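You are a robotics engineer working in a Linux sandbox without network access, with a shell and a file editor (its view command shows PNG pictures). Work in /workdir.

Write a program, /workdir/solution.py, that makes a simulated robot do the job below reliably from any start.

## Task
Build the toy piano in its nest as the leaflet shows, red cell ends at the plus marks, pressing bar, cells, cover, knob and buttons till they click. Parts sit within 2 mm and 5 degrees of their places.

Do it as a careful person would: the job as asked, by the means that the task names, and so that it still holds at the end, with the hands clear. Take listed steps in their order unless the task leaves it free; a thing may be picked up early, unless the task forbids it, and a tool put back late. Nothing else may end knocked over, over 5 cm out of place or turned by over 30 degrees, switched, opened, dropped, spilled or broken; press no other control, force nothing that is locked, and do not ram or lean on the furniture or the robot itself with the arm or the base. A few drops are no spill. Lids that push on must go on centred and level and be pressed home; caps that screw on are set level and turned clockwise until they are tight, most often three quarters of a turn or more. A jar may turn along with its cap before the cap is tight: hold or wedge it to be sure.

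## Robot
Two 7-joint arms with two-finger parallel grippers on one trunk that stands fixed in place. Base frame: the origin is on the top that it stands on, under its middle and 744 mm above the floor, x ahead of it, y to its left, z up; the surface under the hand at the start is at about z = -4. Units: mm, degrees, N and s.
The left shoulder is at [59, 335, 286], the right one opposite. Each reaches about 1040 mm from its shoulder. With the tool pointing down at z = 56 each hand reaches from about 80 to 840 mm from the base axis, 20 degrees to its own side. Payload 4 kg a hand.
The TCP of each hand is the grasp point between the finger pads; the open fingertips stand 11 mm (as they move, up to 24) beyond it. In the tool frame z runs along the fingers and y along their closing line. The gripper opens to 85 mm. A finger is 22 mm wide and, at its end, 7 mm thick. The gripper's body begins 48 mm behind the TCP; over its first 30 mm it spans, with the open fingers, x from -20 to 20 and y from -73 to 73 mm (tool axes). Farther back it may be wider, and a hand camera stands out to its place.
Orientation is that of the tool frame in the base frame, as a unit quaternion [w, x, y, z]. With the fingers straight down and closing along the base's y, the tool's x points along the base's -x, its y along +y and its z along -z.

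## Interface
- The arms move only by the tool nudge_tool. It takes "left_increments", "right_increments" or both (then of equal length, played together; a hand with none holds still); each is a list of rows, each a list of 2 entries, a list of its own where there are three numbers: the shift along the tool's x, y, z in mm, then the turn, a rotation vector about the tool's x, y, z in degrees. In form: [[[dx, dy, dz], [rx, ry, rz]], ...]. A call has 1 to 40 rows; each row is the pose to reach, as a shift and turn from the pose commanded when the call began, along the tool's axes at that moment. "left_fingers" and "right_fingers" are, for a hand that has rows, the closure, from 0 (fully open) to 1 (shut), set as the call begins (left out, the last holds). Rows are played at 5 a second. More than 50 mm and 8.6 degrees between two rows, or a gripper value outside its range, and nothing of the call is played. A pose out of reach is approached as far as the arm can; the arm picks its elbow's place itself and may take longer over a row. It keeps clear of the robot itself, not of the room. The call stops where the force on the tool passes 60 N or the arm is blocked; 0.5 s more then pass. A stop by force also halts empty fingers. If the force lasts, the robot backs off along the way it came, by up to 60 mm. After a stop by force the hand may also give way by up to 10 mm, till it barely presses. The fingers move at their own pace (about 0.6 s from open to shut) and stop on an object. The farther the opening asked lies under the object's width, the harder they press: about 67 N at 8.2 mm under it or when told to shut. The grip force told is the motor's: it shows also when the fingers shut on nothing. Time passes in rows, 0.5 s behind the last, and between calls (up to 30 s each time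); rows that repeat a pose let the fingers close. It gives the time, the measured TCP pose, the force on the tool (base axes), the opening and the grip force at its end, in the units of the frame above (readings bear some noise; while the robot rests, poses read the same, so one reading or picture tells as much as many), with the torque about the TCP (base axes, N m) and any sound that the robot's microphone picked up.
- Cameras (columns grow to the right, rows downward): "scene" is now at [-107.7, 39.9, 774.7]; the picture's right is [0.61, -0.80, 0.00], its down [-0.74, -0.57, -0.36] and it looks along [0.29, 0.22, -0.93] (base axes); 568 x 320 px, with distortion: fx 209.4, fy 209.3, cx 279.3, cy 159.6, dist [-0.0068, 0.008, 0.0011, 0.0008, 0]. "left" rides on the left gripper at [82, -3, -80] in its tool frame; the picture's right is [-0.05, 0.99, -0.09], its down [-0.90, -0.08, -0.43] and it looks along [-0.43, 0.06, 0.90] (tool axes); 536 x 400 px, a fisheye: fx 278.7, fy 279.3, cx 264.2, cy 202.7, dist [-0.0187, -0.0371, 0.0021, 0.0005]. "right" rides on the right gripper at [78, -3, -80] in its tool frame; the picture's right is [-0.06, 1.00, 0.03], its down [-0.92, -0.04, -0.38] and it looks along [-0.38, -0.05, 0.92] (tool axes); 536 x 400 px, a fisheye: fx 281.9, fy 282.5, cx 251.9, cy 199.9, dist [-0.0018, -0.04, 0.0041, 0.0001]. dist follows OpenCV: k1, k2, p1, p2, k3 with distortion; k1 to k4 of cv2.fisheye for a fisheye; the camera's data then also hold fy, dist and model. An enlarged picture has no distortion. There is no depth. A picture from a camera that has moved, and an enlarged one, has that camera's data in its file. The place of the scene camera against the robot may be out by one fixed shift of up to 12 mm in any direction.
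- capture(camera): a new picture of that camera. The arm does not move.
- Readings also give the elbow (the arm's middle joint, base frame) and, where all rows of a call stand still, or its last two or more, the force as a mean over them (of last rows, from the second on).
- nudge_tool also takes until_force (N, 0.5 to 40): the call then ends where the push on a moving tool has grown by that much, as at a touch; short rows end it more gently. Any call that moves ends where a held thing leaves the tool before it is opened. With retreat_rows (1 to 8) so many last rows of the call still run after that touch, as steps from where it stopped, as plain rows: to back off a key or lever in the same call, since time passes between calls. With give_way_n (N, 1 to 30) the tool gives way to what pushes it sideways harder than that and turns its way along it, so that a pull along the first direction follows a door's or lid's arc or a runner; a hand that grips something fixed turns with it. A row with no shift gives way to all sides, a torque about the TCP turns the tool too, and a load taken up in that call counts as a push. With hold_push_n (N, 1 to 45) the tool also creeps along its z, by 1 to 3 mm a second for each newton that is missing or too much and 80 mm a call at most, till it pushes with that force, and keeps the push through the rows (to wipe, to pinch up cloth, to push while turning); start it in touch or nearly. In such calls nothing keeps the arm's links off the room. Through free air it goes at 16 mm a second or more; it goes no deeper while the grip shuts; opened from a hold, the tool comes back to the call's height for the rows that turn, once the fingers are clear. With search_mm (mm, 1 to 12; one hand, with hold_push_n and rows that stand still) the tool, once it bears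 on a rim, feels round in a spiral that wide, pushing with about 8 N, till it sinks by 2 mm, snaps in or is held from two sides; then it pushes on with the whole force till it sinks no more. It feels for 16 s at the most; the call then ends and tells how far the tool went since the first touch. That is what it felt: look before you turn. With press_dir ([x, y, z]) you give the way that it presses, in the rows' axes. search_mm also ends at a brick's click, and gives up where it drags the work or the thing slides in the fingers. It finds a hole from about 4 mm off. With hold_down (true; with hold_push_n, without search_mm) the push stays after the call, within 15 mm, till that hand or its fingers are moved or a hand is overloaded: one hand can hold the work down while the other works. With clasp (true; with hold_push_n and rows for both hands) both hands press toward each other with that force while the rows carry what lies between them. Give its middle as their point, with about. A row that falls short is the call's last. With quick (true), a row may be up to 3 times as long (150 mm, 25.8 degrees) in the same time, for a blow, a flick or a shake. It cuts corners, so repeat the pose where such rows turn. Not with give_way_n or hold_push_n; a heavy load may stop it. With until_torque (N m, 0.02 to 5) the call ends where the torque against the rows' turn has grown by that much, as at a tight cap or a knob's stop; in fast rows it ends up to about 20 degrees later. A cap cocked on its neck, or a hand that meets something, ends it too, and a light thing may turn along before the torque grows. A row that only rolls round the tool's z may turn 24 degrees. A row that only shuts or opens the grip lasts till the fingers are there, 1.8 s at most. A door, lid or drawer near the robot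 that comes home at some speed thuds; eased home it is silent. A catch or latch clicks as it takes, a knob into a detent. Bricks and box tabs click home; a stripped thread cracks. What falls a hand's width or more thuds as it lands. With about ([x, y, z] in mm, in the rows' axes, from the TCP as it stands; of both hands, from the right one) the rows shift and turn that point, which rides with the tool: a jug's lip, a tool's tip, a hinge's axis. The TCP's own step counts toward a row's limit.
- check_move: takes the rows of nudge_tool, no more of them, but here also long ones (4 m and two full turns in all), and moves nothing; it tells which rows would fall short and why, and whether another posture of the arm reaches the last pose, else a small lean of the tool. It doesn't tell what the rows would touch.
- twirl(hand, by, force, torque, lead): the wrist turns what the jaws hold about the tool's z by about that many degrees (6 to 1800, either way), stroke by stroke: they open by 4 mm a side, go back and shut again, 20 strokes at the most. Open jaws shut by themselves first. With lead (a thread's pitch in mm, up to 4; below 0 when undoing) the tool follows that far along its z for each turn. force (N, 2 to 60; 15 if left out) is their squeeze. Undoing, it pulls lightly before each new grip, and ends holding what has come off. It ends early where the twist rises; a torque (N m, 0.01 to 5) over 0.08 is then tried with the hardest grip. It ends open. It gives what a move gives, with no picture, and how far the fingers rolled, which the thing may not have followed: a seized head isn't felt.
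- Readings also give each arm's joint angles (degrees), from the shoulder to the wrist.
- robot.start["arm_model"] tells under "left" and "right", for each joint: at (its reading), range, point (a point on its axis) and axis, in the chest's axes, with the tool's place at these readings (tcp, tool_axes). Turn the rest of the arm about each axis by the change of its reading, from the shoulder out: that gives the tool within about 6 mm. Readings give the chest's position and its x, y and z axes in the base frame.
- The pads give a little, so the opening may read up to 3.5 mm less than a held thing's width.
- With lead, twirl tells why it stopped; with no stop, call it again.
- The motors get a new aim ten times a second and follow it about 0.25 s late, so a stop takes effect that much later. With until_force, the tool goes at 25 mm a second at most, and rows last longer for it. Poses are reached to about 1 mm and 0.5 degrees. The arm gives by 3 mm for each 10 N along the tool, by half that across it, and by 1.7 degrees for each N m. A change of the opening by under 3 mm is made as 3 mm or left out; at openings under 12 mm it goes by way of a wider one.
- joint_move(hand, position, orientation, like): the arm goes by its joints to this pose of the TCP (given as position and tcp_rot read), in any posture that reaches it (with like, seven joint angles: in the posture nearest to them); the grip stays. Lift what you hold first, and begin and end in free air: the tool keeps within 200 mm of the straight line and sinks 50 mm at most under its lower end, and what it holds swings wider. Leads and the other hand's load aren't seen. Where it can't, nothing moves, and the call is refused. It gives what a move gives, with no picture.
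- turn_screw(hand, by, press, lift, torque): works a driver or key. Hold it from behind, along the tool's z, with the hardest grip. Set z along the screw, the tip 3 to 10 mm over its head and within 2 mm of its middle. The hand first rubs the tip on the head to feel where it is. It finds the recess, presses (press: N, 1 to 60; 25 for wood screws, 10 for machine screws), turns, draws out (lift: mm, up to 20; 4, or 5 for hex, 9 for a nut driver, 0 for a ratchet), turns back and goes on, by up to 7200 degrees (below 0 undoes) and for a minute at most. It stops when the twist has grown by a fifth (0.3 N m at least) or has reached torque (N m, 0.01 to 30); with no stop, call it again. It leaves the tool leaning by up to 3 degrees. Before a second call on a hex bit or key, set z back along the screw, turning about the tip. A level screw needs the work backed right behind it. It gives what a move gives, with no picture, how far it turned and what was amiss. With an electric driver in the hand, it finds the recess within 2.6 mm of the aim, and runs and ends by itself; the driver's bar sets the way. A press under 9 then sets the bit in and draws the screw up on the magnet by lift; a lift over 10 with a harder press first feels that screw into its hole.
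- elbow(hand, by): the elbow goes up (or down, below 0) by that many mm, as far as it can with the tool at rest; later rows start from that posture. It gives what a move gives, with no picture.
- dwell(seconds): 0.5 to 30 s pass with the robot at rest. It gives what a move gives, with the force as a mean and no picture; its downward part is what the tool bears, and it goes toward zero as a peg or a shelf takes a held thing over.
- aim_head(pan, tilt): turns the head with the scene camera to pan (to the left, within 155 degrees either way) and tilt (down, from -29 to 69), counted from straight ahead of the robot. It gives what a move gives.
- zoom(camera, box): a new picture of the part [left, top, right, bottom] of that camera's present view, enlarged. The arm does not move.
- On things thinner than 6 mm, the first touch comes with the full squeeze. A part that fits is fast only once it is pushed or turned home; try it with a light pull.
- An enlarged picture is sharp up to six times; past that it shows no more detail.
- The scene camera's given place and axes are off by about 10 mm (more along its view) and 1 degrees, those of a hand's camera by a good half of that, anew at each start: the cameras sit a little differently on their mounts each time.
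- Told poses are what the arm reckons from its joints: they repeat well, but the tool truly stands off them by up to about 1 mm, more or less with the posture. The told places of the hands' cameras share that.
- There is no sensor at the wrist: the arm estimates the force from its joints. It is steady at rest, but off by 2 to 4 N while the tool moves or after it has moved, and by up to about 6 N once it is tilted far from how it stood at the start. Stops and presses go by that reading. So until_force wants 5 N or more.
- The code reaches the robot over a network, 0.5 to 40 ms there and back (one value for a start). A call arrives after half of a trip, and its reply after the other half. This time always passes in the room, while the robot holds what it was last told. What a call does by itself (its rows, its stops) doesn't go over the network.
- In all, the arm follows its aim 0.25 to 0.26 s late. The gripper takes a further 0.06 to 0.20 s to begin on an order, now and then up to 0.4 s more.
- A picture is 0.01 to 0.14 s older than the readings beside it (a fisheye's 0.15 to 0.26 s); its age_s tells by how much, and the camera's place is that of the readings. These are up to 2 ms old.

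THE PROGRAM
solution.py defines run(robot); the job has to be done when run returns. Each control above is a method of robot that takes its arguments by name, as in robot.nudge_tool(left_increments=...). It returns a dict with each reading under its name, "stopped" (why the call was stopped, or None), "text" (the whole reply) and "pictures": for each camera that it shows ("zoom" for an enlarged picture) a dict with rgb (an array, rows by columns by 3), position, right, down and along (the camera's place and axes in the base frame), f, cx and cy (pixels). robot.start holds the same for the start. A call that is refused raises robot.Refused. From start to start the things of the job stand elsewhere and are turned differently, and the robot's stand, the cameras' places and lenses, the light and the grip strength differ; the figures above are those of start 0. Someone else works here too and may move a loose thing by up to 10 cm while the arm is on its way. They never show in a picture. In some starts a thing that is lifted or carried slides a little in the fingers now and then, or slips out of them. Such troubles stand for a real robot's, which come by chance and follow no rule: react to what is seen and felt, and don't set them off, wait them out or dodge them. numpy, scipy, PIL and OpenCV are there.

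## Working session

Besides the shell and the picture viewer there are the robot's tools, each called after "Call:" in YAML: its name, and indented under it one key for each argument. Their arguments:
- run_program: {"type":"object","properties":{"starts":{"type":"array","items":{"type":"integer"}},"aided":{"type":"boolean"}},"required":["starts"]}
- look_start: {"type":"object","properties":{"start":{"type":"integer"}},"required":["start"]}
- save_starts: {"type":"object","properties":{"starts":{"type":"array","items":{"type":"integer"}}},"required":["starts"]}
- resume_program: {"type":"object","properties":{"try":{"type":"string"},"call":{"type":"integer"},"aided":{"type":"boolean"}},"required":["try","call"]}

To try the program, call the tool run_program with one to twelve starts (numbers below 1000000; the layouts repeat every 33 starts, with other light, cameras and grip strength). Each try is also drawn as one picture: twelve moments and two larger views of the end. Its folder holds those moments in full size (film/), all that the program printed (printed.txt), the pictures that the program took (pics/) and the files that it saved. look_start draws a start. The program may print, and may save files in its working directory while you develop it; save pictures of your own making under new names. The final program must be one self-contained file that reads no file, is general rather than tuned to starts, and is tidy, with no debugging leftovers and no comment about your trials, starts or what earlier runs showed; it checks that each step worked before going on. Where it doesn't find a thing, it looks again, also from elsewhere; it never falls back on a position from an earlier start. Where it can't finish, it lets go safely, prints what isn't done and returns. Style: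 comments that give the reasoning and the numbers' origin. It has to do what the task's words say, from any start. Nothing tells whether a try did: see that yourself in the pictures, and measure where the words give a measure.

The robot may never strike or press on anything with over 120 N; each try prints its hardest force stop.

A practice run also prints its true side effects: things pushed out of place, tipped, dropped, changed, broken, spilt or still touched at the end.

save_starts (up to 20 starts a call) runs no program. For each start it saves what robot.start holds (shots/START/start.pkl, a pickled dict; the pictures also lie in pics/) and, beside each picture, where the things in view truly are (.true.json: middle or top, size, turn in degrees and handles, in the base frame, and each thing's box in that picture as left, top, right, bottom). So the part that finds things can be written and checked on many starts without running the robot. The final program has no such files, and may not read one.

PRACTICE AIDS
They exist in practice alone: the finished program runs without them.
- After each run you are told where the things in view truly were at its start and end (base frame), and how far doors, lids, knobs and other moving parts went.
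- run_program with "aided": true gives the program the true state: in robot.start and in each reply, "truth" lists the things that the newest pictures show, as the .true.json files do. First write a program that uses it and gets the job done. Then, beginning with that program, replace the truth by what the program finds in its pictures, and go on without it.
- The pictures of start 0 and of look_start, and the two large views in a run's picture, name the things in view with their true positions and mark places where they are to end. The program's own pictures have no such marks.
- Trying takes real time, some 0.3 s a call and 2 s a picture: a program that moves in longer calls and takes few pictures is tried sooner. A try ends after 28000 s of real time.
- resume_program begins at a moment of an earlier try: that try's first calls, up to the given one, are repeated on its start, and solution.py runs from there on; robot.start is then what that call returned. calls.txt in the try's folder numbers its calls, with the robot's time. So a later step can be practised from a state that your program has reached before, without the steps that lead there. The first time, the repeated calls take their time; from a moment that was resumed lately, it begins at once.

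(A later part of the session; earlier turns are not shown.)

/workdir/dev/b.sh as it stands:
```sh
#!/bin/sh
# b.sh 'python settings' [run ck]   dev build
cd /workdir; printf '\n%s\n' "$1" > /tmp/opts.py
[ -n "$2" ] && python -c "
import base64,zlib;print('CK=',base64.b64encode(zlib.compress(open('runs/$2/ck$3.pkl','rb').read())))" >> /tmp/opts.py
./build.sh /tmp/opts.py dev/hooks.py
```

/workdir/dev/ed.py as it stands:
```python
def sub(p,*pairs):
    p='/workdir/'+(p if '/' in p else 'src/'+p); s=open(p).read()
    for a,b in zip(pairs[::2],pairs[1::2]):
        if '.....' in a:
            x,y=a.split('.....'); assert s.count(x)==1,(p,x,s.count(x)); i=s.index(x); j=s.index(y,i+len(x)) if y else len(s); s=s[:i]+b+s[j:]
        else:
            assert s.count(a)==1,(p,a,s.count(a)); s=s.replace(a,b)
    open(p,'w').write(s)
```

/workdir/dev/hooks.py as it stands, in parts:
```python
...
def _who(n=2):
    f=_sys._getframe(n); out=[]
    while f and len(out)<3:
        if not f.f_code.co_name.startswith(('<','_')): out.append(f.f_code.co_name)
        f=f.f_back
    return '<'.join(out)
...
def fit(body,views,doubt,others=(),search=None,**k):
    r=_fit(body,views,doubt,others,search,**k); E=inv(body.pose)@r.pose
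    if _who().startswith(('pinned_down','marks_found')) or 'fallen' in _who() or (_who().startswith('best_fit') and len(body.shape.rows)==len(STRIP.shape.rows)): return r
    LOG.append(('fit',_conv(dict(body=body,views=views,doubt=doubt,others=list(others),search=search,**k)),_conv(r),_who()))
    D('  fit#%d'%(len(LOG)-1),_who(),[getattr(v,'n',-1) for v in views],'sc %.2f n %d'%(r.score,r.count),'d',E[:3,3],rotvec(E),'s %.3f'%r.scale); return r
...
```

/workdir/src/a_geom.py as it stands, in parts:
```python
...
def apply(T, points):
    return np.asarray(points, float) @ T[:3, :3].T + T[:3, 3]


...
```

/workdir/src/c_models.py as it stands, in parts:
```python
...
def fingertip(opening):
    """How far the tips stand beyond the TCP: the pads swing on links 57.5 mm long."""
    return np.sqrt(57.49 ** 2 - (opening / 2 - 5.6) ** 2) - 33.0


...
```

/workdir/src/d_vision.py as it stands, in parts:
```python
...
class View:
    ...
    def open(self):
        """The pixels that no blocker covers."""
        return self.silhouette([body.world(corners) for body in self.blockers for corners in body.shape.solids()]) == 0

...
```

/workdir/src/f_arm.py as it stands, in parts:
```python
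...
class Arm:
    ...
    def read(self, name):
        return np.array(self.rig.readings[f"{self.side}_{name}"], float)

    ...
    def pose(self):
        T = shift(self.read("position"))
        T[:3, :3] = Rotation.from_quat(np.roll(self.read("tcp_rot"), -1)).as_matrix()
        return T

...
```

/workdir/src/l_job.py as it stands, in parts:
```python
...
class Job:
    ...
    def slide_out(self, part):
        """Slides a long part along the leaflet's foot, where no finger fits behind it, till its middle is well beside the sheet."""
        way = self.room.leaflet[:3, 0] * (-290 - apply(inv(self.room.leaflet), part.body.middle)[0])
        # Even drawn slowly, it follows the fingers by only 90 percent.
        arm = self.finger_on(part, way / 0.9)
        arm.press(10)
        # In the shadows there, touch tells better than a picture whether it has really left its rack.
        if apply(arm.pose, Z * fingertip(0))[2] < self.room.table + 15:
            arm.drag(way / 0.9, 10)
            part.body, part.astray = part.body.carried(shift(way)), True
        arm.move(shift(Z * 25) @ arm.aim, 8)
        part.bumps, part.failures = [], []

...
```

View /workdir/runs/050_start253/film.png

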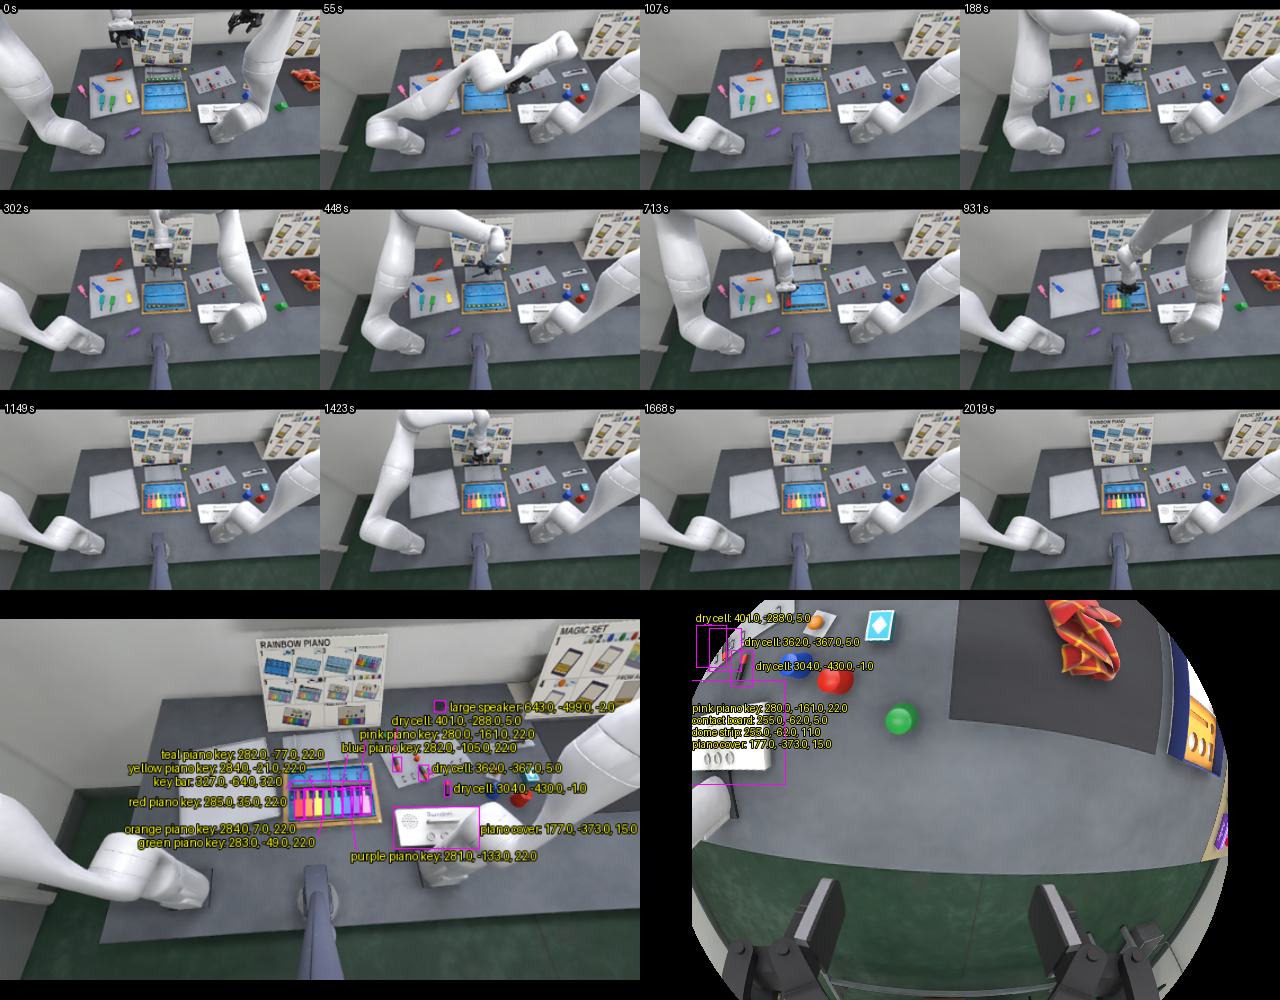

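```bash
cd /workdir && awk '$1>1132 && $1<1166' runs/050_start253/dev.txt | cut -c1-230; awk '$1>1877 && $1<1928' runs/050_start253/dev.txt | grep -E "finger_on|press" | cut -c1-200 | head; grep PARTS runs/050_start253/dev.txt | cut -c150-; grep -n "^BAR\|^def bar" -A8 src/h_kit.py src/c_models.py | head -60
```

```text
1132.8    c526 nudge r fly<travel<look_from 8  p [505.5, -54.7, 182.2] F [0.0, 1.4, 1.1] o 85.2 0.0 q [37, 31, -4, 92, 19, 52, -71]  
1132.8  view 4 right look_from<examine<advance
1132.8   fit#6 best_fit<best_fit<refined [4, 3, 2] sc 0.87 n 1176 d [-0.  0.  0.] [ 0.03  0.   -0.  ] s 1.005
1132.8   fit#7 best_fit<best_fit<refined [4, 3, 2] sc 0.31 n 186 d [-0.02  0.06  0.  ] [0. 0. 0.] s 1.005
1132.8   fit#8 best_fit<best_fit<refined [4, 3, 2] sc 0.36 n 186 d [1.05 0.03 0.  ] [0. 0. 0.] s 1.005
1132.8   fit#9 best_fit<best_fit<refined [4, 3, 2] sc 0.39 n 186 d [0.4  0.06 0.  ] [0. 0. 0.] s 1.005
1132.8   fit#10 best_fit<best_fit<refined [4, 3, 2] sc 0.39 n 186 d [0.09 0.04 0.  ] [0. 0. 0.] s 1.005
1132.8   fit#11 best_fit<best_fit<refined [4, 3, 2] sc 0.37 n 186 d [-0.45  0.04  0.  ] [0. 0. 0.] s 1.005
1132.8   fit#12 best_fit<best_fit<refined [4, 3, 2] sc 0.42 n 186 d [ 0.46 -0.04  0.  ] [0. 0. 0.] s 1.005
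1132.8   fit#13 best_fit<best_fit<refined [4, 3, 2] sc 0.40 n 186 d [-0.32 -0.02 -0.  ] [0. 0. 0.] s 1.005
1132.8   fit#14 best_fit<best_fit<refined [4, 3, 2] sc 0.40 n 186 d [-1.02 -0.07 -0.  ] [0. 0. 0.] s 1.005
1132.8   fit#15 best_fit<best_fit<refined [4, 3, 2] sc 0.88 n 186 d [ 1.88 -0.1   0.  ] [0. 0. 0.] s 1.005
1132.8   fit#16 best_fit<best_fit<refined [4, 3, 2] sc 0.88 n 186 d [ 0.93 -0.11  0.  ] [0. 0. 0.] s 1.005
1132.8   fit#17 best_fit<best_fit<refined [4, 3, 2] sc 0.88 n 186 d [-0.02 -0.11  0.  ] [0. 0. 0.] s 1.005
1132.8   fit#18 best_fit<best_fit<refined [4, 3, 2] sc 0.88 n 186 d [-0.97 -0.11  0.  ] [0. 0. 0.] s 1.005
1132.8   fit#19 best_fit<best_fit<refined [4, 3, 2] sc 0.87 n 186 d [-1.91 -0.11  0.  ] [0. 0. 0.] s 1.005
1132.8   fit#20 best_fit<best_fit<refined [4, 3, 2] sc 0.39 n 186 d [ 0.88 -0.02  0.  ] [0. 0. 0.] s 1.005
1132.8   fit#21 best_fit<best_fit<refined [4, 3, 2] sc 0.40 n 186 d [ 0.14 -0.08  0.  ] [0. 0. 0.] s 1.005
1132.8   fit#22 best_fit<best_fit<refined [4, 3, 2] sc 0.40 n 186 d [-0.66 -0.1  -0.  ] [0. 0. 0.] s 1.005
1132.8   fit#23 best_fit<best_fit<refined [4, 3, 2] sc 0.29 n 186 d [ 0.37 -0.16  0.  ] [0. 0. 0.] s 1.005
1132.8   fit#24 best_fit<best_fit<refined [4, 3, 2] sc 0.33 n 186 d [ 0.37 -0.12  0.  ] [0. 0. 0.] s 1.005
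1132.8   fit#25 best_fit<best_fit<refined [4, 3, 2] sc 0.32 n 186 d [-0.34 -0.11  0.  ] [0. 0. 0.] s 1.005
1132.8   fit#26 best_fit<best_fit<refined [4, 3, 2] sc 0.31 n 186 d [-1.14 -0.09  0.  ] [0. 0. 0.] s 1.005
1132.8   fit#27 best_fit<best_fit<refined [4, 3, 2] sc 0.18 n 186 d [ 0.13 -0.1  -0.  ] [0. 0. 0.] s 1.005
1132.8   fit#28 best_fit<best_fit<refined [4, 3, 2] sc 0.87 n 1176 d [ 0.12  0.1  -0.  ] [ 0. -0.  0.] s 1.005
1132.8   fit#29 best_fit<best_fit<refined [4, 3, 2] sc 0.87 n 1176 d [-0. -0. -0.] [-0.02  0.   -0.  ] s 1.005
1132.8   fit#30 best_fit<best_fit<refined [4, 3, 2] sc 0.31 n 186 d [-0.04  0.06 -0.  ] [0. 0. 0.] s 1.005
1132.8   fit#31 best_fit<best_fit<refined [4, 3, 2] sc 0.36 n 186 d [1.08 0.03 0.  ] [0. 0. 0.] s 1.005
1132.8   fit#32 best_fit<best_fit<refined [4, 3, 2] sc 0.39 n 186 d [0.4  0.06 0.  ] [0. 0. 0.] s 1.005
1132.8   fit#33 best_fit<best_fit<refined [4, 3, 2] sc 0.39 n 186 d [0.05 0.05 0.  ] [0. 0. 0.] s 1.005
1132.8   fit#34 best_fit<best_fit<refined [4, 3, 2] sc 0.38 n 186 d [-0.4   0.03 -0.  ] [0. 0. 0.] s 1.005
1132.8   fit#35 best_fit<best_fit<refined [4, 3, 2] sc 0.42 n 186 d [ 0.46 -0.04  0.  ] [0. 0. 0.] s 1.005
1132.8   fit#36 best_fit<best_fit<refined [4, 3, 2] sc 0.40 n 186 d [-0.33 -0.03  0.  ] [0. 0. 0.] s 1.005
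1132.8   fit#37 best_fit<best_fit<refined [4, 3, 2] sc 0.40 n 186 d [-1.03 -0.08 -0.  ] [0. 0. 0.] s 1.005
1132.8   fit#38 best_fit<best_fit<refined [4, 3, 2] sc 0.88 n 186 d [ 1.88 -0.1   0.  ] [0. 0. 0.] s 1.005
1132.8   fit#39 best_fit<best_fit<refined [4, 3, 2] sc 0.88 n 186 d [ 0.93 -0.11  0.  ] [0. 0. 0.] s 1.005
1132.8   fit#40 best_fit<best_fit<refined [4, 3, 2] sc 0.88 n 186 d [-0.02 -0.11  0.  ] [0. 0. 0.] s 1.005
1132.8   fit#41 best_fit<best_fit<refined [4, 3, 2] sc 0.88 n 186 d [-0.97 -0.11  0.  ] [0. 0. 0.] s 1.005
1132.8   fit#42 best_fit<best_fit<refined [4, 3, 2] sc 0.87 n 186 d [-1.91 -0.11  0.  ] [0. 0. 0.] s 1.005
1132.8   fit#43 best_fit<best_fit<refined [4, 3, 2] sc 0.39 n 186 d [ 0.87 -0.02  0.  ] [0. 0. 0.] s 1.005
1132.8   fit#44 best_fit<best_fit<refined [4, 3, 2] sc 0.40 n 186 d [ 0.13 -0.08 -0.  ] [0. 0. 0.] s 1.005
1132.8   fit#45 best_fit<best_fit<refined [4, 3, 2] sc 0.40 n 186 d [-0.67 -0.1   0.  ] [0. 0. 0.] s 1.005
1132.8   fit#46 best_fit<best_fit<refined [4, 3, 2] sc 0.28 n 186 d [ 0.36 -0.16  0.  ] [0. 0. 0.] s 1.005
1132.8   fit#47 best_fit<best_fit<refined [4, 3, 2] sc 0.33 n 186 d [ 0.37 -0.12 -0.  ] [0. 0. 0.] s 1.005
1132.8   fit#48 best_fit<best_fit<refined [4, 3, 2] sc 0.32 n 186 d [-0.35 -0.1  -0.  ] [0. 0. 0.] s 1.005
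1132.8   fit#49 best_fit<best_fit<refined [4, 3, 2] sc 0.30 n 186 d [-1.1  -0.09  0.  ] [0. 0. 0.] s 1.005
1132.8   fit#50 best_fit<best_fit<refined [4, 3, 2] sc 0.18 n 186 d [ 0.12 -0.1   0.  ] [0. 0. 0.] s 1.005
1132.8   fit#51 best_fit<best_fit<refined [4, 3, 2] sc 0.87 n 1176 d [ 0.12  0.1  -0.  ] [-0.01 -0.   -0.  ] s 1.005
1132.8   fit#52 best_fit<best_fit<refined [4, 3, 2] sc 0.87 n 1176 d [ 0. -0. -0.] [-0.02  0.    0.  ] s 1.005
1132.8   fit#53 best_fit<best_fit<refined [4, 3, 2] sc 0.31 n 186 d [-0.01  0.06  0.  ] [0. 0. 0.] s 1.005
1132.8   fit#54 best_fit<best_fit<refined [4, 3, 2] sc 0.36 n 186 d [ 1.04  0.03 -0.  ] [0. 0. 0.] s 1.005
1132.8   fit#55 best_fit<best_fit<refined [4, 3, 2] sc 0.40 n 186 d [0.41 0.05 0.  ] [0. 0. 0.] s 1.005
1132.8   fit#56 best_fit<best_fit<refined [4, 3, 2] sc 0.39 n 186 d [0.05 0.05 0.  ] [0. 0. 0.] s 1.005
1132.8   fit#57 best_fit<best_fit<refined [4, 3, 2] sc 0.39 n 186 d [-0.45  0.04  0.  ] [0. 0. 0.] s 1.005
1132.8   fit#58 best_fit<best_fit<refined [4, 3, 2] sc 0.42 n 186 d [ 0.45 -0.04  0.  ] [0. 0. 0.] s 1.005
1132.8   fit#59 best_fit<best_fit<refined [4, 3, 2] sc 0.40 n 186 d [-0.33 -0.03 -0.  ] [0. 0. 0.] s 1.005
1132.8   fit#60 best_fit<best_fit<refined [4, 3, 2] sc 0.40 n 186 d [-1.01 -0.07 -0.  ] [0. 0. 0.] s 1.005
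1132.8   fit#61 best_fit<best_fit<refined [4, 3, 2] sc 0.88 n 186 d [ 1.88 -0.1   0.  ] [0. 0. 0.] s 1.005
1132.8   fit#62 best_fit<best_fit<refined [4, 3, 2] sc 0.88 n 186 d [ 0.93 -0.11  0.  ] [0. 0. 0.] s 1.005
1132.8   fit#63 best_fit<best_fit<refined [4, 3, 2] sc 0.88 n 186 d [-0.02 -0.11 -0.  ] [0. 0. 0.] s 1.005
1132.8   fit#64 best_fit<best_fit<refined [4, 3, 2] sc 0.88 n 186 d [-0.97 -0.11  0.  ] [0. 0. 0.] s 1.005
1132.8   fit#65 best_fit<best_fit<refined [4, 3, 2] sc 0.87 n 186 d [-1.91 -0.11  0.  ] [0. 0. 0.] s 1.005
1132.8   fit#66 best_fit<best_fit<refined [4, 3, 2] sc 0.39 n 186 d [ 0.86 -0.02 -0.  ] [0. 0. 0.] s 1.005
1132.8   fit#67 best_fit<best_fit<refined [4, 3, 2] sc 0.40 n 186 d [ 0.13 -0.08 -0.  ] [0. 0. 0.] s 1.005
1132.8   fit#68 best_fit<best_fit<refined [4, 3, 2] sc 0.40 n 186 d [-0.67 -0.1   0.  ] [0. 0. 0.] s 1.005
1132.8   fit#69 best_fit<best_fit<refined [4, 3, 2] sc 0.29 n 186 d [ 0.36 -0.16  0.  ] [0. 0. 0.] s 1.005
1132.8   fit#70 best_fit<best_fit<refined [4, 3, 2] sc 0.33 n 186 d [ 0.37 -0.12  0.  ] [0. 0. 0.] s 1.005
1132.8   fit#71 best_fit<best_fit<refined [4, 3, 2] sc 0.32 n 186 d [-0.34 -0.11 -0.  ] [0. 0. 0.] s 1.005
1132.8   fit#72 best_fit<best_fit<refined [4, 3, 2] sc 0.31 n 186 d [-1.14 -0.09  0.  ] [0. 0. 0.] s 1.005
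1132.8   fit#73 best_fit<best_fit<refined [4, 3, 2] sc 0.18 n 186 d [ 0.12 -0.1   0.  ] [0. 0. 0.] s 1.005
1132.8   fit#74 best_fit<best_fit<refined [4, 3, 2] sc 0.87 n 1176 d [0.12 0.1  0.  ] [ 0.01 -0.    0.  ] s 1.005
1132.8   fit#75 best_fit<best_fit<refined [4, 3, 2] sc 0.87 n 1176 d [-0.  0. -0.] [0. 0. 0.] s 1.005
1132.8   fit#76 best_fit<best_fit<refined [4, 3, 2] sc 0.31 n 186 d [-0.02  0.06  0.  ] [0. 0. 0.] s 1.005
1132.8   fit#77 best_fit<best_fit<refined [4, 3, 2] sc 0.36 n 186 d [1.06 0.03 0.  ] [0. 0. 0.] s 1.005
1132.8   fit#78 best_fit<best_fit<refined [4, 3, 2] sc 0.39 n 186 d [0.39 0.06 0.  ] [0. 0. 0.] s 1.005
1132.8   fit#79 best_fit<best_fit<refined [4, 3, 2] sc 0.39 n 186 d [0.1  0.04 0.  ] [0. 0. 0.] s 1.005
1132.8   fit#80 best_fit<best_fit<refined [4, 3, 2] sc 0.38 n 186 d [-0.4   0.02  0.  ] [0. 0. 0.] s 1.005
1132.8   fit#81 best_fit<best_fit<refined [4, 3, 2] sc 0.42 n 186 d [ 0.45 -0.04  0.  ] [0. 0. 0.] s 1.005
1132.8   fit#82 best_fit<best_fit<refined [4, 3, 2] sc 0.40 n 186 d [-0.32 -0.02  0.  ] [0. 0. 0.] s 1.005
1132.8   fit#83 best_fit<best_fit<refined [4, 3, 2] sc 0.40 n 186 d [-1.01 -0.06 -0.  ] [0. 0. 0.] s 1.005
1132.8   fit#84 best_fit<best_fit<refined [4, 3, 2] sc 0.88 n 186 d [ 1.88 -0.1  -0.  ] [0. 0. 0.] s 1.005
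1132.8   fit#85 best_fit<best_fit<refined [4, 3, 2] sc 0.89 n 186 d [ 0.93 -0.1   0.  ] [0. 0. 0.] s 1.005
1132.8   fit#86 best_fit<best_fit<refined [4, 3, 2] sc 0.88 n 186 d [-0.02 -0.11 -0.  ] [0. 0. 0.] s 1.005
1132.8   fit#87 best_fit<best_fit<refined [4, 3, 2] sc 0.88 n 186 d [-0.97 -0.11  0.  ] [0. 0. 0.] s 1.005
1132.8   fit#88 best_fit<best_fit<refined [4, 3, 2] sc 0.87 n 186 d [-1.91 -0.11  0.  ] [0. 0. 0.] s 1.005
1132.8   fit#89 best_fit<best_fit<refined [4, 3, 2] sc 0.39 n 186 d [ 0.85 -0.02  0.  ] [0. 0. 0.] s 1.005
1132.8   fit#90 best_fit<best_fit<refined [4, 3, 2] sc 0.40 n 186 d [ 0.14 -0.08  0.  ] [0. 0. 0.] s 1.005
1132.8   fit#91 best_fit<best_fit<refined [4, 3, 2] sc 0.39 n 186 d [-0.68 -0.1   0.  ] [0. 0. 0.] s 1.005
1132.8   fit#92 best_fit<best_fit<refined [4, 3, 2] sc 0.28 n 186 d [ 0.38 -0.16  0.  ] [0. 0. 0.] s 1.005
1132.8   fit#93 best_fit<best_fit<refined [4, 3, 2] sc 0.33 n 186 d [ 0.37 -0.12  0.  ] [0. 0. 0.] s 1.005
1132.8   fit#94 best_fit<best_fit<refined [4, 3, 2] sc 0.32 n 186 d [-0.34 -0.11  0.  ] [0. 0. 0.] s 1.005
1132.8   fit#95 best_fit<best_fit<refined [4, 3, 2] sc 0.30 n 186 d [-1.1  -0.09  0.  ] [0. 0. 0.] s 1.005
1132.8   fit#96 best_fit<best_fit<refined [4, 3, 2] sc 0.18 n 186 d [ 0.11 -0.1   0.  ] [0. 0. 0.] s 1.005
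1132.8   fit#97 best_fit<best_fit<refined [4, 3, 2] sc 0.87 n 1176 d [0.07 0.1  0.  ] [ 0.01 -0.    0.  ] s 1.005
1132.8   fit#98 best_fit<best_fit<refined [4, 3, 2] sc 0.87 n 1176 d [ 0. -0. -0.] [-0.03  0.   -0.  ] s 1.005
1132.8   fit#99 best_fit<best_fit<refined [4, 3, 2] sc 0.31 n 186 d [-0.02  0.06  0.  ] [0. 0. 0.] s 1.005
1132.8   fit#100 best_fit<best_fit<refined [4, 3, 2] sc 0.36 n 186 d [ 1.06  0.03 -0.  ] [0. 0. 0.] s 1.005
1132.8   fit#101 best_fit<best_fit<refined [4, 3, 2] sc 0.39 n 186 d [ 0.41  0.06 -0.  ] [0. 0. 0.] s 1.005
1132.8   fit#102 best_fit<best_fit<refined [4, 3, 2] sc 0.39 n 186 d [0.09 0.04 0.  ] [0. 0. 0.] s 1.005
1132.8   fit#103 best_fit<best_fit<refined [4, 3, 2] sc 0.38 n 186 d [-0.39  0.03 -0.  ] [0. 0. 0.] s 1.005
1132.8   fit#104 best_fit<best_fit<refined [4, 3, 2] sc 0.42 n 186 d [ 0.45 -0.04  0.  ] [0. 0. 0.] s 1.005
1132.8   fit#105 best_fit<best_fit<refined [4, 3, 2] sc 0.40 n 186 d [-0.33 -0.03  0.  ] [0. 0. 0.] s 1.005
1132.8   fit#106 best_fit<best_fit<refined [4, 3, 2] sc 0.40 n 186 d [-1.03 -0.06 -0.  ] [0. 0. 0.] s 1.005
1132.8   fit#107 best_fit<best_fit<refined [4, 3, 2] sc 0.88 n 186 d [ 1.88 -0.1   0.  ] [0. 0. 0.] s 1.005
1132.8   fit#108 best_fit<best_fit<refined [4, 3, 2] sc 0.88 n 186 d [ 0.93 -0.1   0.  ] [0. 0. 0.] s 1.005
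1132.8   fit#109 best_fit<best_fit<refined [4, 3, 2] sc 0.88 n 186 d [-0.02 -0.11  0.  ] [0. 0. 0.] s 1.005
1132.8   fit#110 best_fit<best_fit<refined [4, 3, 2] sc 0.88 n 186 d [-0.97 -0.11  0.  ] [0. 0. 0.] s 1.005
1132.8   fit#111 best_fit<best_fit<refined [4, 3, 2] sc 0.87 n 186 d [-1.91 -0.11  0.  ] [0. 0. 0.] s 1.005
1132.8   fit#112 best_fit<best_fit<refined [4, 3, 2] sc 0.38 n 186 d [ 0.86 -0.02  0.  ] [0. 0. 0.] s 1.005
1132.8   fit#113 best_fit<best_fit<refined [4, 3, 2] sc 0.40 n 186 d [ 0.14 -0.08  0.  ] [0. 0. 0.] s 1.005
1132.8   fit#114 best_fit<best_fit<refined [4, 3, 2] sc 0.39 n 186 d [-0.67 -0.1   0.  ] [0. 0. 0.] s 1.005
1132.8   fit#115 best_fit<best_fit<refined [4, 3, 2] sc 0.28 n 186 d [ 0.36 -0.16  0.  ] [0. 0. 0.] s 1.005
1132.8   fit#116 best_fit<best_fit<refined [4, 3, 2] sc 0.33 n 186 d [ 0.37 -0.12  0.  ] [0. 0. 0.] s 1.005
1132.8   fit#117 best_fit<best_fit<refined [4, 3, 2] sc 0.32 n 186 d [-0.35 -0.1   0.  ] [0. 0. 0.] s 1.005
1132.8   fit#118 best_fit<best_fit<refined [4, 3, 2] sc 0.31 n 186 d [-1.14 -0.09  0.  ] [0. 0. 0.] s 1.005
1132.8   fit#119 best_fit<best_fit<refined [4, 3, 2] sc 0.18 n 186 d [ 0.13 -0.1  -0.  ] [0. 0. 0.] s 1.005
1132.8   fit#120 best_fit<best_fit<refined [4, 3, 2] sc 0.87 n 1176 d [0.07 0.1  0.  ] [ 0.01 -0.   -0.  ] s 1.005
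1132.8   fit#121 best_fit<best_fit<refined [4, 3, 2] sc 0.87 n 1176 d [-0.  0. -0.] [0. 0. 0.] s 1.005
1132.8   fit#122 best_fit<best_fit<refined [4, 3, 2] sc 0.31 n 186 d [-0.01  0.06  0.  ] [0. 0. 0.] s 1.005
1132.8   fit#123 best_fit<best_fit<refined [4, 3, 2] sc 0.36 n 186 d [ 1.04  0.03 -0.  ] [0. 0. 0.] s 1.005
1132.8   fit#124 best_fit<best_fit<refined [4, 3, 2] sc 0.39 n 186 d [0.39 0.06 0.  ] [0. 0. 0.] s 1.005
1132.8   fit#125 best_fit<best_fit<refined [4, 3, 2] sc 0.39 n 186 d [0.07 0.05 0.  ] [0. 0. 0.] s 1.005
1132.8   fit#126 best_fit<best_fit<refined [4, 3, 2] sc 0.39 n 186 d [-0.44  0.05  0.  ] [0. 0. 0.] s 1.005
1132.8   fit#127 best_fit<best_fit<refined [4, 3, 2] sc 0.42 n 186 d [ 0.46 -0.05 -0.  ] [0. 0. 0.] s 1.005
1132.8   fit#128 best_fit<best_fit<refined [4, 3, 2] sc 0.40 n 186 d [-0.33 -0.02 -0.  ] [0. 0. 0.] s 1.005
1132.8   fit#129 best_fit<best_fit<refined [4, 3, 2] sc 0.40 n 186 d [-1.   -0.06  0.  ] [0. 0. 0.] s 1.005
1132.8   fit#130 best_fit<best_fit<refined [4, 3, 2] sc 0.88 n 186 d [ 1.88 -0.1   0.  ] [0. 0. 0.] s 1.005
1132.8   fit#131 best_fit<best_fit<refined [4, 3, 2] sc 0.88 n 186 d [ 0.93 -0.1   0.  ] [0. 0. 0.] s 1.005
1132.8   fit#132 best_fit<best_fit<refined [4, 3, 2] sc 0.88 n 186 d [-0.02 -0.11  0.  ] [0. 0. 0.] s 1.005
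1132.8   fit#133 best_fit<best_fit<refined [4, 3, 2] sc 0.88 n 186 d [-0.97 -0.11  0.  ] [0. 0. 0.] s 1.005
1132.8   fit#134 best_fit<best_fit<refined [4, 3, 2] sc 0.87 n 186 d [-1.91 -0.11 -0.  ] [0. 0. 0.] s 1.005
1132.8   fit#135 best_fit<best_fit<refined [4, 3, 2] sc 0.39 n 186 d [ 0.87 -0.02  0.  ] [0. 0. 0.] s 1.005
1132.8   fit#136 best_fit<best_fit<refined [4, 3, 2] sc 0.40 n 186 d [ 0.13 -0.08 -0.  ] [0. 0. 0.] s 1.005
1132.8   fit#137 best_fit<best_fit<refined [4, 3, 2] sc 0.40 n 186 d [-0.67 -0.1  -0.  ] [0. 0. 0.] s 1.005
1132.8   fit#138 best_fit<best_fit<refined [4, 3, 2] sc 0.28 n 186 d [ 0.37 -0.15  0.  ] [0. 0. 0.] s 1.005
1132.8   fit#139 best_fit<best_fit<refined [4, 3, 2] sc 0.33 n 186 d [ 0.37 -0.12  0.  ] [0. 0. 0.] s 1.005
1132.8   fit#140 best_fit<best_fit<refined [4, 3, 2] sc 0.32 n 186 d [-0.34 -0.11  0.  ] [0. 0. 0.] s 1.005
1132.8   fit#141 best_fit<best_fit<refined [4, 3, 2] sc 0.31 n 186 d [-1.14 -0.09  0.  ] [0. 0. 0.] s 1.005
1132.8   fit#142 best_fit<best_fit<refined [4, 3, 2] sc 0.18 n 186 d [ 0.12 -0.1   0.  ] [0. 0. 0.] s 1.005
1132.8   fit#143 best_fit<best_fit<refined [4, 3, 2] sc 0.87 n 1176 d [0.07 0.11 0.  ] [ 0.01 -0.   -0.  ] s 1.005
1132.8   fit#144 best_fit<best_fit<refined [4, 3, 2] sc 0.87 n 1176 d [0. 0. 0.] [0.01 0.   0.  ] s 1.005
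1132.8   fit#145 best_fit<best_fit<refined [4, 3, 2] sc 0.31 n 186 d [-0.07  0.06  0.  ] [0. 0. 0.] s 1.005
1132.8   fit#146 best_fit<best_fit<refined [4, 3, 2] sc 0.36 n 186 d [1.05 0.03 0.  ] [0. 0. 0.] s 1.005
1132.8   fit#147 best_fit<best_fit<refined [4, 3, 2] sc 0.39 n 186 d [ 0.4   0.06 -0.  ] [0. 0. 0.] s 1.005
1132.8   fit#148 best_fit<best_fit<refined [4, 3, 2] sc 0.39 n 186 d [ 0.07  0.05 -0.  ] [0. 0. 0.] s 1.005
1132.8   fit#149 best_fit<best_fit<refined [4, 3, 2] sc 0.38 n 186 d [-0.43  0.04  0.  ] [0. 0. 0.] s 1.005
1132.8   fit#150 best_fit<best_fit<refined [4, 3, 2] sc 0.42 n 186 d [ 0.45 -0.04  0.  ] [0. 0. 0.] s 1.005
1132.8   fit#151 best_fit<best_fit<refined [4, 3, 2] sc 0.40 n 186 d [-0.32 -0.02  0.  ] [0. 0. 0.] s 1.005
1132.8   fit#152 best_fit<best_fit<refined [4, 3, 2] sc 0.40 n 186 d [-1.01 -0.06 -0.  ] [0. 0. 0.] s 1.005
1132.8   fit#153 best_fit<best_fit<refined [4, 3, 2] sc 0.88 n 186 d [ 1.88 -0.1   0.  ] [0. 0. 0.] s 1.005
1132.8   fit#154 best_fit<best_fit<refined [4, 3, 2] sc 0.88 n 186 d [ 0.93 -0.11 -0.  ] [0. 0. 0.] s 1.005
1132.8   fit#155 best_fit<best_fit<refined [4, 3, 2] sc 0.88 n 186 d [-0.02 -0.11 -0.  ] [0. 0. 0.] s 1.005
1132.8   fit#156 best_fit<best_fit<refined [4, 3, 2] sc 0.88 n 186 d [-0.97 -0.11  0.  ] [0. 0. 0.] s 1.005
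1132.8   fit#157 best_fit<best_fit<refined [4, 3, 2] sc 0.87 n 186 d [-1.91 -0.11  0.  ] [0. 0. 0.] s 1.005
1132.8   fit#158 best_fit<best_fit<refined [4, 3, 2] sc 0.38 n 186 d [ 0.86 -0.02  0.  ] [0. 0. 0.] s 1.005
1132.8   fit#159 best_fit<best_fit<refined [4, 3, 2] sc 0.40 n 186 d [ 0.14 -0.08 -0.  ] [0. 0. 0.] s 1.005
1132.8   fit#160 best_fit<best_fit<refined [4, 3, 2] sc 0.40 n 186 d [-0.66 -0.1   0.  ] [0. 0. 0.] s 1.005
1132.8   fit#161 best_fit<best_fit<refined [4, 3, 2] sc 0.29 n 186 d [ 0.38 -0.16  0.  ] [0. 0. 0.] s 1.005
1132.8   fit#162 best_fit<best_fit<refined [4, 3, 2] sc 0.33 n 186 d [ 0.37 -0.12 -0.  ] [0. 0. 0.] s 1.005
1132.8   fit#163 best_fit<best_fit<refined [4, 3, 2] sc 0.32 n 186 d [-0.34 -0.11  0.  ] [0. 0. 0.] s 1.005
1132.8   fit#164 best_fit<best_fit<refined [4, 3, 2] sc 0.30 n 186 d [-1.1  -0.09  0.  ] [0. 0. 0.] s 1.005
1132.8   fit#165 best_fit<best_fit<refined [4, 3, 2] sc 0.18 n 186 d [ 0.12 -0.1  -0.  ] [0. 0. 0.] s 1.005
1132.8   fit#166 best_fit<best_fit<refined [4, 3, 2] sc 0.87 n 1176 d [0.12 0.1  0.  ] [ 0.01 -0.   -0.  ] s 1.005
1132.8   fit#167 best_fit<best_fit<refined [4, 3, 2] sc 0.87 n 1176 d [-0.  0. -0.] [0.02 0.   0.  ] s 1.005
1132.8   fit#168 best_fit<best_fit<refined [4, 3, 2] sc 0.31 n 186 d [-0.02  0.06  0.  ] [0. 0. 0.] s 1.005
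1132.8   fit#169 best_fit<best_fit<refined [4, 3, 2] sc 0.36 n 186 d [1.02 0.04 0.  ] [0. 0. 0.] s 1.005
1132.8   fit#170 best_fit<best_fit<refined [4, 3, 2] sc 0.39 n 186 d [0.4  0.06 0.  ] [0. 0. 0.] s 1.005
1132.8   fit#171 best_fit<best_fit<refined [4, 3, 2] sc 0.39 n 186 d [0.08 0.04 0.  ] [0. 0. 0.] s 1.005
1132.8   fit#172 best_fit<best_fit<refined [4, 3, 2] sc 0.39 n 186 d [-0.45  0.04  0.  ] [0. 0. 0.] s 1.005
1132.8   fit#173 best_fit<best_fit<refined [4, 3, 2] sc 0.42 n 186 d [ 0.45 -0.04 -0.  ] [0. 0. 0.] s 1.005
1132.8   fit#174 best_fit<best_fit<refined [4, 3, 2] sc 0.40 n 186 d [-0.32 -0.02  0.  ] [0. 0. 0.] s 1.005
1132.8   fit#175 best_fit<best_fit<refined [4, 3, 2] sc 0.40 n 186 d [-1.   -0.05 -0.  ] [0. 0. 0.] s 1.005
1132.8   fit#176 best_fit<best_fit<refined [4, 3, 2] sc 0.88 n 186 d [ 1.88 -0.1  -0.  ] [0. 0. 0.] s 1.005
1132.8   fit#177 best_fit<best_fit<refined [4, 3, 2] sc 0.88 n 186 d [ 0.93 -0.11  0.  ] [0. 0. 0.] s 1.005
1132.8   fit#178 best_fit<best_fit<refined [4, 3, 2] sc 0.88 n 186 d [-0.02 -0.11  0.  ] [0. 0. 0.] s 1.005
1132.8   fit#179 best_fit<best_fit<refined [4, 3, 2] sc 0.88 n 186 d [-0.97 -0.11  0.  ] [0. 0. 0.] s 1.005
1132.8   fit#180 best_fit<best_fit<refined [4, 3, 2] sc 0.87 n 186 d [-1.91 -0.11  0.  ] [0. 0. 0.] s 1.005
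1132.8   fit#181 best_fit<best_fit<refined [4, 3, 2] sc 0.39 n 186 d [ 0.88 -0.03  0.  ] [0. 0. 0.] s 1.005
1132.8   fit#182 best_fit<best_fit<refined [4, 3, 2] sc 0.40 n 186 d [ 0.14 -0.08  0.  ] [0. 0. 0.] s 1.005
1132.8   fit#183 best_fit<best_fit<refined [4, 3, 2] sc 0.39 n 186 d [-0.66 -0.1   0.  ] [0. 0. 0.] s 1.005
1132.8   fit#184 best_fit<best_fit<refined [4, 3, 2] sc 0.29 n 186 d [ 0.37 -0.16  0.  ] [0. 0. 0.] s 1.005
1132.8   fit#185 best_fit<best_fit<refined [4, 3, 2] sc 0.33 n 186 d [ 0.37 -0.12  0.  ] [0. 0. 0.] s 1.005
1132.8   fit#186 best_fit<best_fit<refined [4, 3, 2] sc 0.32 n 186 d [-0.34 -0.1   0.  ] [0. 0. 0.] s 1.005
1132.8   fit#187 best_fit<best_fit<refined [4, 3, 2] sc 0.30 n 186 d [-1.1  -0.09  0.  ] [0. 0. 0.] s 1.005
1132.8   fit#188 best_fit<best_fit<refined [4, 3, 2] sc 0.18 n 186 d [ 0.12 -0.1   0.  ] [0. 0. 0.] s 1.005
1132.8   fit#189 best_fit<best_fit<refined [4, 3, 2] sc 0.87 n 1176 d [0.12 0.1  0.  ] [ 0. -0. -0.] s 1.005
1132.8 FALLEN #190 key bar [4, 3, 2] sc 0.66 n 1176 [569.42 -54.33   1.37] up [-0.01 -0.85  0.52] cpu 7 [([569.0, -55.0, 2.0], 120)]
1132.8   spot 4 key bar 0.47[569 -49] 0.39[ 569 -121] 0.42[441 -69] 0.37[ 567 -113] 0.40[567  23] 0.26[571 -87] 0.20[ 575 -145] 0.30[ 561 -189]
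1132.8 PLAN key bar [569.42 -54.33   1.37] tilt 0 SLIDE
1145.1    c528 nudge r fly<park<travel 15  p [486.3, -567.6, 251.2] F [0.3, 1.6, -0.2] o 85.2 0.0 q [-16, 25, 14, 86, 0, 66, -56]  
1148.6    c529 nudge r fly<park<travel 15  p [139.6, -781.5, 311.1] F [-0.2, 2.6, -0.2] o 85.2 0.0 q [-57, 22, 34, 81, -12, 80, -48]  
1153.6    c530 nudge l fly<travel<finger_on 18  p [573.6, 450.6, 178.7] F [0.4, -1.5, 2.4] o 0.0 25.7 q [-17, 37, -6, 79, 3, 66, 128]  
1157.7    c531 nudge l fly<travel<finger_on 18  p [559.6, -54.2, 73.9] F [0.9, -1.2, 1.6] o 0.0 25.5 q [29, 59, -20, 56, 16, 69, 135]  
1160.0    c532 nudge l move<feel<finger_on 9 {'until_force': 8} p [561.8, -54.1, 39.6] F [-0.3, -1.6, 1.2] o 0.0 26.1 q [29, 62, -19, 57, 16, 66, 135]  
1161.9    c533 nudge l move<feel<finger_on 10 {'until_force': 8} p [561.8, -54.6, 33.5] F [-0.6, -1.0, 1.7] o 0.0 26.2 q [29, 62, -19, 57, 17, 65, 134] STOP stopped in row 7 (left hand): the force on the tool changed by as much as
1163.6    c534 nudge l press<slide_out<advance 6 {'hold_push_n': 10, 'press_dir': [-0.05, 0.0, 1.0]} p [561.9, -54.7, 33.2] F [-2.6, -0.3, 9.9] o 0.0 23.6 q [29, 63, -19, 57, 17, 65, 134]  
1165.3    c535 nudge l move<slide_out<advance 6  p [561.5, -53.6, 52.5] F [0.6, -1.0, -0.8] o 0.0 25.5 q [29, 61, -20, 56, 16, 68, 134]  
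1165.3 TRY ck535 key bar astray
1890.6    c821 nudge l fly<travel<finger_on 14  p [534.8, -63.8, 127.1] F [1.6, -1.3, 1.5] o 0.0 27.2 q [25, 53, -37, 66, 36, 68, 28]  
1893.9    c822 nudge l fly<travel<finger_on 14  p [561.1, -56.6, 66.8] F [0.0, -2.4, 1.4] o 0.0 26.9 q [18, 68, -52, 56, 46, 76, 105]  
1896.2    c823 elbow l travel<finger_on<slide_out 0  p [560.9, -56.5, 66.7] F [2.4, -1.9, 0.6] o 0.0 26.4 q [33, 59, -9, 57, 6, 67, 125]  {'left hand out of reach, approached as far as the arm can': '
1899.4    c825 nudge l move<feel<finger_on 8 {'until_force': 8} p [561.4, -55.5, 37.7] F [0.4, -2.0, 3.5] o 0.0 26.8 q [32, 60, -9, 58, 6, 63, 125]  
1901.9    c826 nudge l move<feel<finger_on 10 {'until_force': 8} p [561.5, -56.7, 24.0] F [0.0, -0.9, 5.0] o 0.0 23.7 q [33, 62, -9, 57, 6, 63, 125]  
1903.6    c827 nudge l press<slide_out<advance 6 {'hold_push_n': 10, 'press_dir': [-0.05, -0.0, 1.0]} p [561.5, -56.7, 23.9] F [-0.9, -0.6, 10.2] o 0.0 23.7 q [33, 62, -9, 58, 6, 63, 125]  
1910.1    c828 nudge l drag<slide_out<advance 30 {'hold_push_n': 10, 'press_dir': [-0.05, -0.0, 1.0]} p [564.4, 28.7, 23.9] F [-0.9, -6.2, 9.5] o 0.0 24.2 q [24, 56, -10, 72, 8, 55, 130]  
1916.6    c829 nudge l drag<slide_out<advance 30 {'hold_push_n': 10, 'press_dir': [-0.05, 0.01, 1.0]} p [565.7, 123.6, 23.7] F [0.0, -5.7, 8.0] o 0.0 23.9 q [15, 52, -11, 82, 10, 49, 136]  
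1923.1    c830 nudge l drag<slide_out<advance 30 {'hold_push_n': 10, 'press_dir': [-0.05, -0.0, 1.0]} p [567.3, 214.6, 23.9] F [0.5, -6.0, 8.9] o 0.0 24.1 q [4, 50, -13, 87, 12, 47, 144]  
1926.2    c831 nudge l drag<slide_out<advance 13 {'hold_push_n': 10, 'press_dir': [-0.05, -0.0, 1.0]} p [568.6, 252.0, 23.9] F [1.3, -5.7, 10.2] o 0.0 23.2 q [0, 50, -13, 88, 13, 46, 147]  
ey bar', 'speaker', 'cell 1', 'cell 2', 'cell 3', 'cover', 'purple knob', 'red button', 'yellow button', 'green button'] [0.0, 0.0, 0.0] 1.0045683151871443 [326.39 -63.18   2.38] -91.2213924538822
src/h_kit.py:95:BAR = Kind("key bar", bar_shape(), 180, Grip(14, 1.5, 8).shifted(28, 56),
src/h_kit.py-96-           along((4, Y, 14, 3), (4, Z, 8, 1)), 7.5, rest=13.6, clicks=True)
src/h_kit.py-97-SPEAKER = Kind("speaker", speaker_shape(), ROUND, [Grip(39.6, 6, 12)], all_round(39.6, 12, 0), 6, squeeze=5, drop=3)
src/h_kit.py-98-CELL = Kind("cell", cell_shape(), 360, Grip(14.3, -3.5, 3.5).shifted(0, 20, -20) + [Grip(50.4, -3.5, 3.5, (0, 0), 90, 20)],
src/h_kit.py-99-            [Pinch((x, 0, 0), tuple(turn(X * roll)[:3, 1]), 14.3, 3.5) for x in span(20, 10) for roll in (0, 25, -25)]
src/h_kit.py-100-            + [Pinch((0, 0, 0), tuple(X), 50.4, 3)], 12.3, rest=12, clicks=True)
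src/h_kit.py-101-COVER = Kind("cover", cover_shape(), 360, Grip(8.6, 7.5, 24, (0, 9.3), slack=4).shifted(0, 25, -25),
src/h_kit.py-102-             [Pinch((0, 9.3, 14), tuple(Y), 8.6, 5)], 8, rest=22.7, clicks=True)
src/h_kit.py-103-BUTTON = Kind("button", cap_shape(8.95, 12.85, 6.8, 15.7), ROUND, [Grip(17.9, 7, 12.85)],
--
src/c_models.py:116:def bar_shape():
src/c_models.py-117-    s = Shape(0.6)
src/c_models.py-118-    s.box((-122, -7, 0), (122, 7, 8), 1.2, step=1.5)
src/c_models.py-119-    for x in (-116, 116):
src/c_models.py-120-        s.hole(x, 2.2, 8)
src/c_models.py-121-    return s
src/c_models.py-122-
src/c_models.py-123-
src/c_models.py-124-def speaker_shape():
```

```bash
cd /workdir && python3 - <<'EOF'
exec(open('/workdir/dev/ed.py').read())
sub('l_job.py', '''        # In the shadows there, touch tells better than a picture whether it has really left its rack.
        if apply(arm.pose, Z * fingertip(0))[2] < self.room.table + 15:
''','''        # In the shadows there, touch tells better than a picture whether a level part has really left its rack.
        if abs(part.body.pose[2, 2]) < 0.9 or apply(arm.pose, Z * fingertip(0))[2] < self.room.table + 15:
''')
s=open('dev/hooks.py').read()
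s=s.replace("or 'fallen' in _who() or","or 'fallen' in _who() or 'refined' in _who() or")
open('dev/hooks.py','w').write(s)
EOF
grep -n "In the shadows" -A3 src/l_job.py; dev/b.sh 'UPTO=11' 049_start253 513
```

```text
248:        # In the shadows there, touch tells better than a picture whether a level part has really left its rack.
249-        if abs(part.body.pose[2, 2]) < 0.9 or apply(arm.pose, Z * fingertip(0))[2] < self.room.table + 15:
250-            arm.drag(way / 0.9, 10)
251-            part.body, part.astray = part.body.carried(shift(way)), True
2856 solution.py
```

Call:
resume_program:
  try: "049_start253"
  call: 513
  aided: true

```text
start 253: the program ran to its end; ended at 1430 s after 150 calls; force stops 1, the hardest at 60 N; side effects: none; picture: runs/051_start253/film.png
truly, at the start (base frame, mm): contact board middle [445.0, -68.0, 6.0], turned 88.0 degrees; dome strip middle [497.0, -67.0, 8.0], turned -91.0 degrees; red piano key middle [596.0, 240.0, -1.0], turned 64.0 degrees; orange piano key middle [473.0, 254.0, 3.0], turned 177.0 degrees; yellow piano key middle [340.0, 163.0, 3.0], turned -77.0 degrees; green piano key middle [295.0, 261.0, 3.0], turned 84.0 degrees; teal piano key middle [307.0, 323.0, 3.0], turned 91.0 degrees; blue piano key middle [422.0, 363.0, 3.0], turned -44.0 degrees; purple piano key middle [106.0, 142.0, -1.0], turned 27.0 degrees; pink piano key middle [398.0, 450.0, -1.0], turned 123.0 degrees; large speaker middle [643.0, -499.0, -2.0], turned 45.0 degrees; key bar middle [549.0, -68.0, 9.0], turned 80.0 degrees; dry cell middle [401.0, -288.0, 5.0], turned -176.0 degrees; dry cell middle [362.0, -367.0, 5.0], turned -164.0 degrees; dry cell middle [304.0, -430.0, -1.0], turned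 -16.0 degrees; piano cover middle [177.0, -373.0, 15.0], turned -93.0 degrees
truly, at the end (base frame, mm): contact board middle [255.0, -62.0, 5.0], turned -92.0 degrees; dome strip middle [255.0, -62.0, 11.0], turned -91.0 degrees; red piano key middle [285.0, 35.0, 22.0], turned -92.0 degrees; orange piano key middle [284.0, 7.0, 22.0], turned -92.0 degrees; yellow piano key middle [284.0, -21.0, 22.0], turned -91.0 degrees; green piano key middle [283.0, -49.0, 22.0], turned -91.0 degrees; teal piano key middle [282.0, -77.0, 22.0], turned -91.0 degrees; blue piano key middle [282.0, -105.0, 22.0], turned -91.0 degrees; purple piano key middle [281.0, -133.0, 22.0], turned -91.0 degrees; pink piano key middle [280.0, -161.0, 22.0], turned -92.0 degrees; large speaker middle [643.0, -499.0, -2.0], turned 45.0 degrees; key bar middle [327.0, -64.0, 32.0], turned -91.0 degrees; dry cell middle [401.0, -288.0, 5.0], turned -176.0 degrees; dry cell middle [362.0, -367.0, 5.0], turned -164.0 degrees; dry cell middle [304.0, -430.0, -1.0], turned -16.0 degrees; piano cover middle [177.0, -373.0, 15.0], turned -93.0 degrees
key bar: it is not where it was thought to be
key bar: it does not click
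All parts are fitted, but these do not look right: cover, purple knob, red button, yellow button, green button.
```

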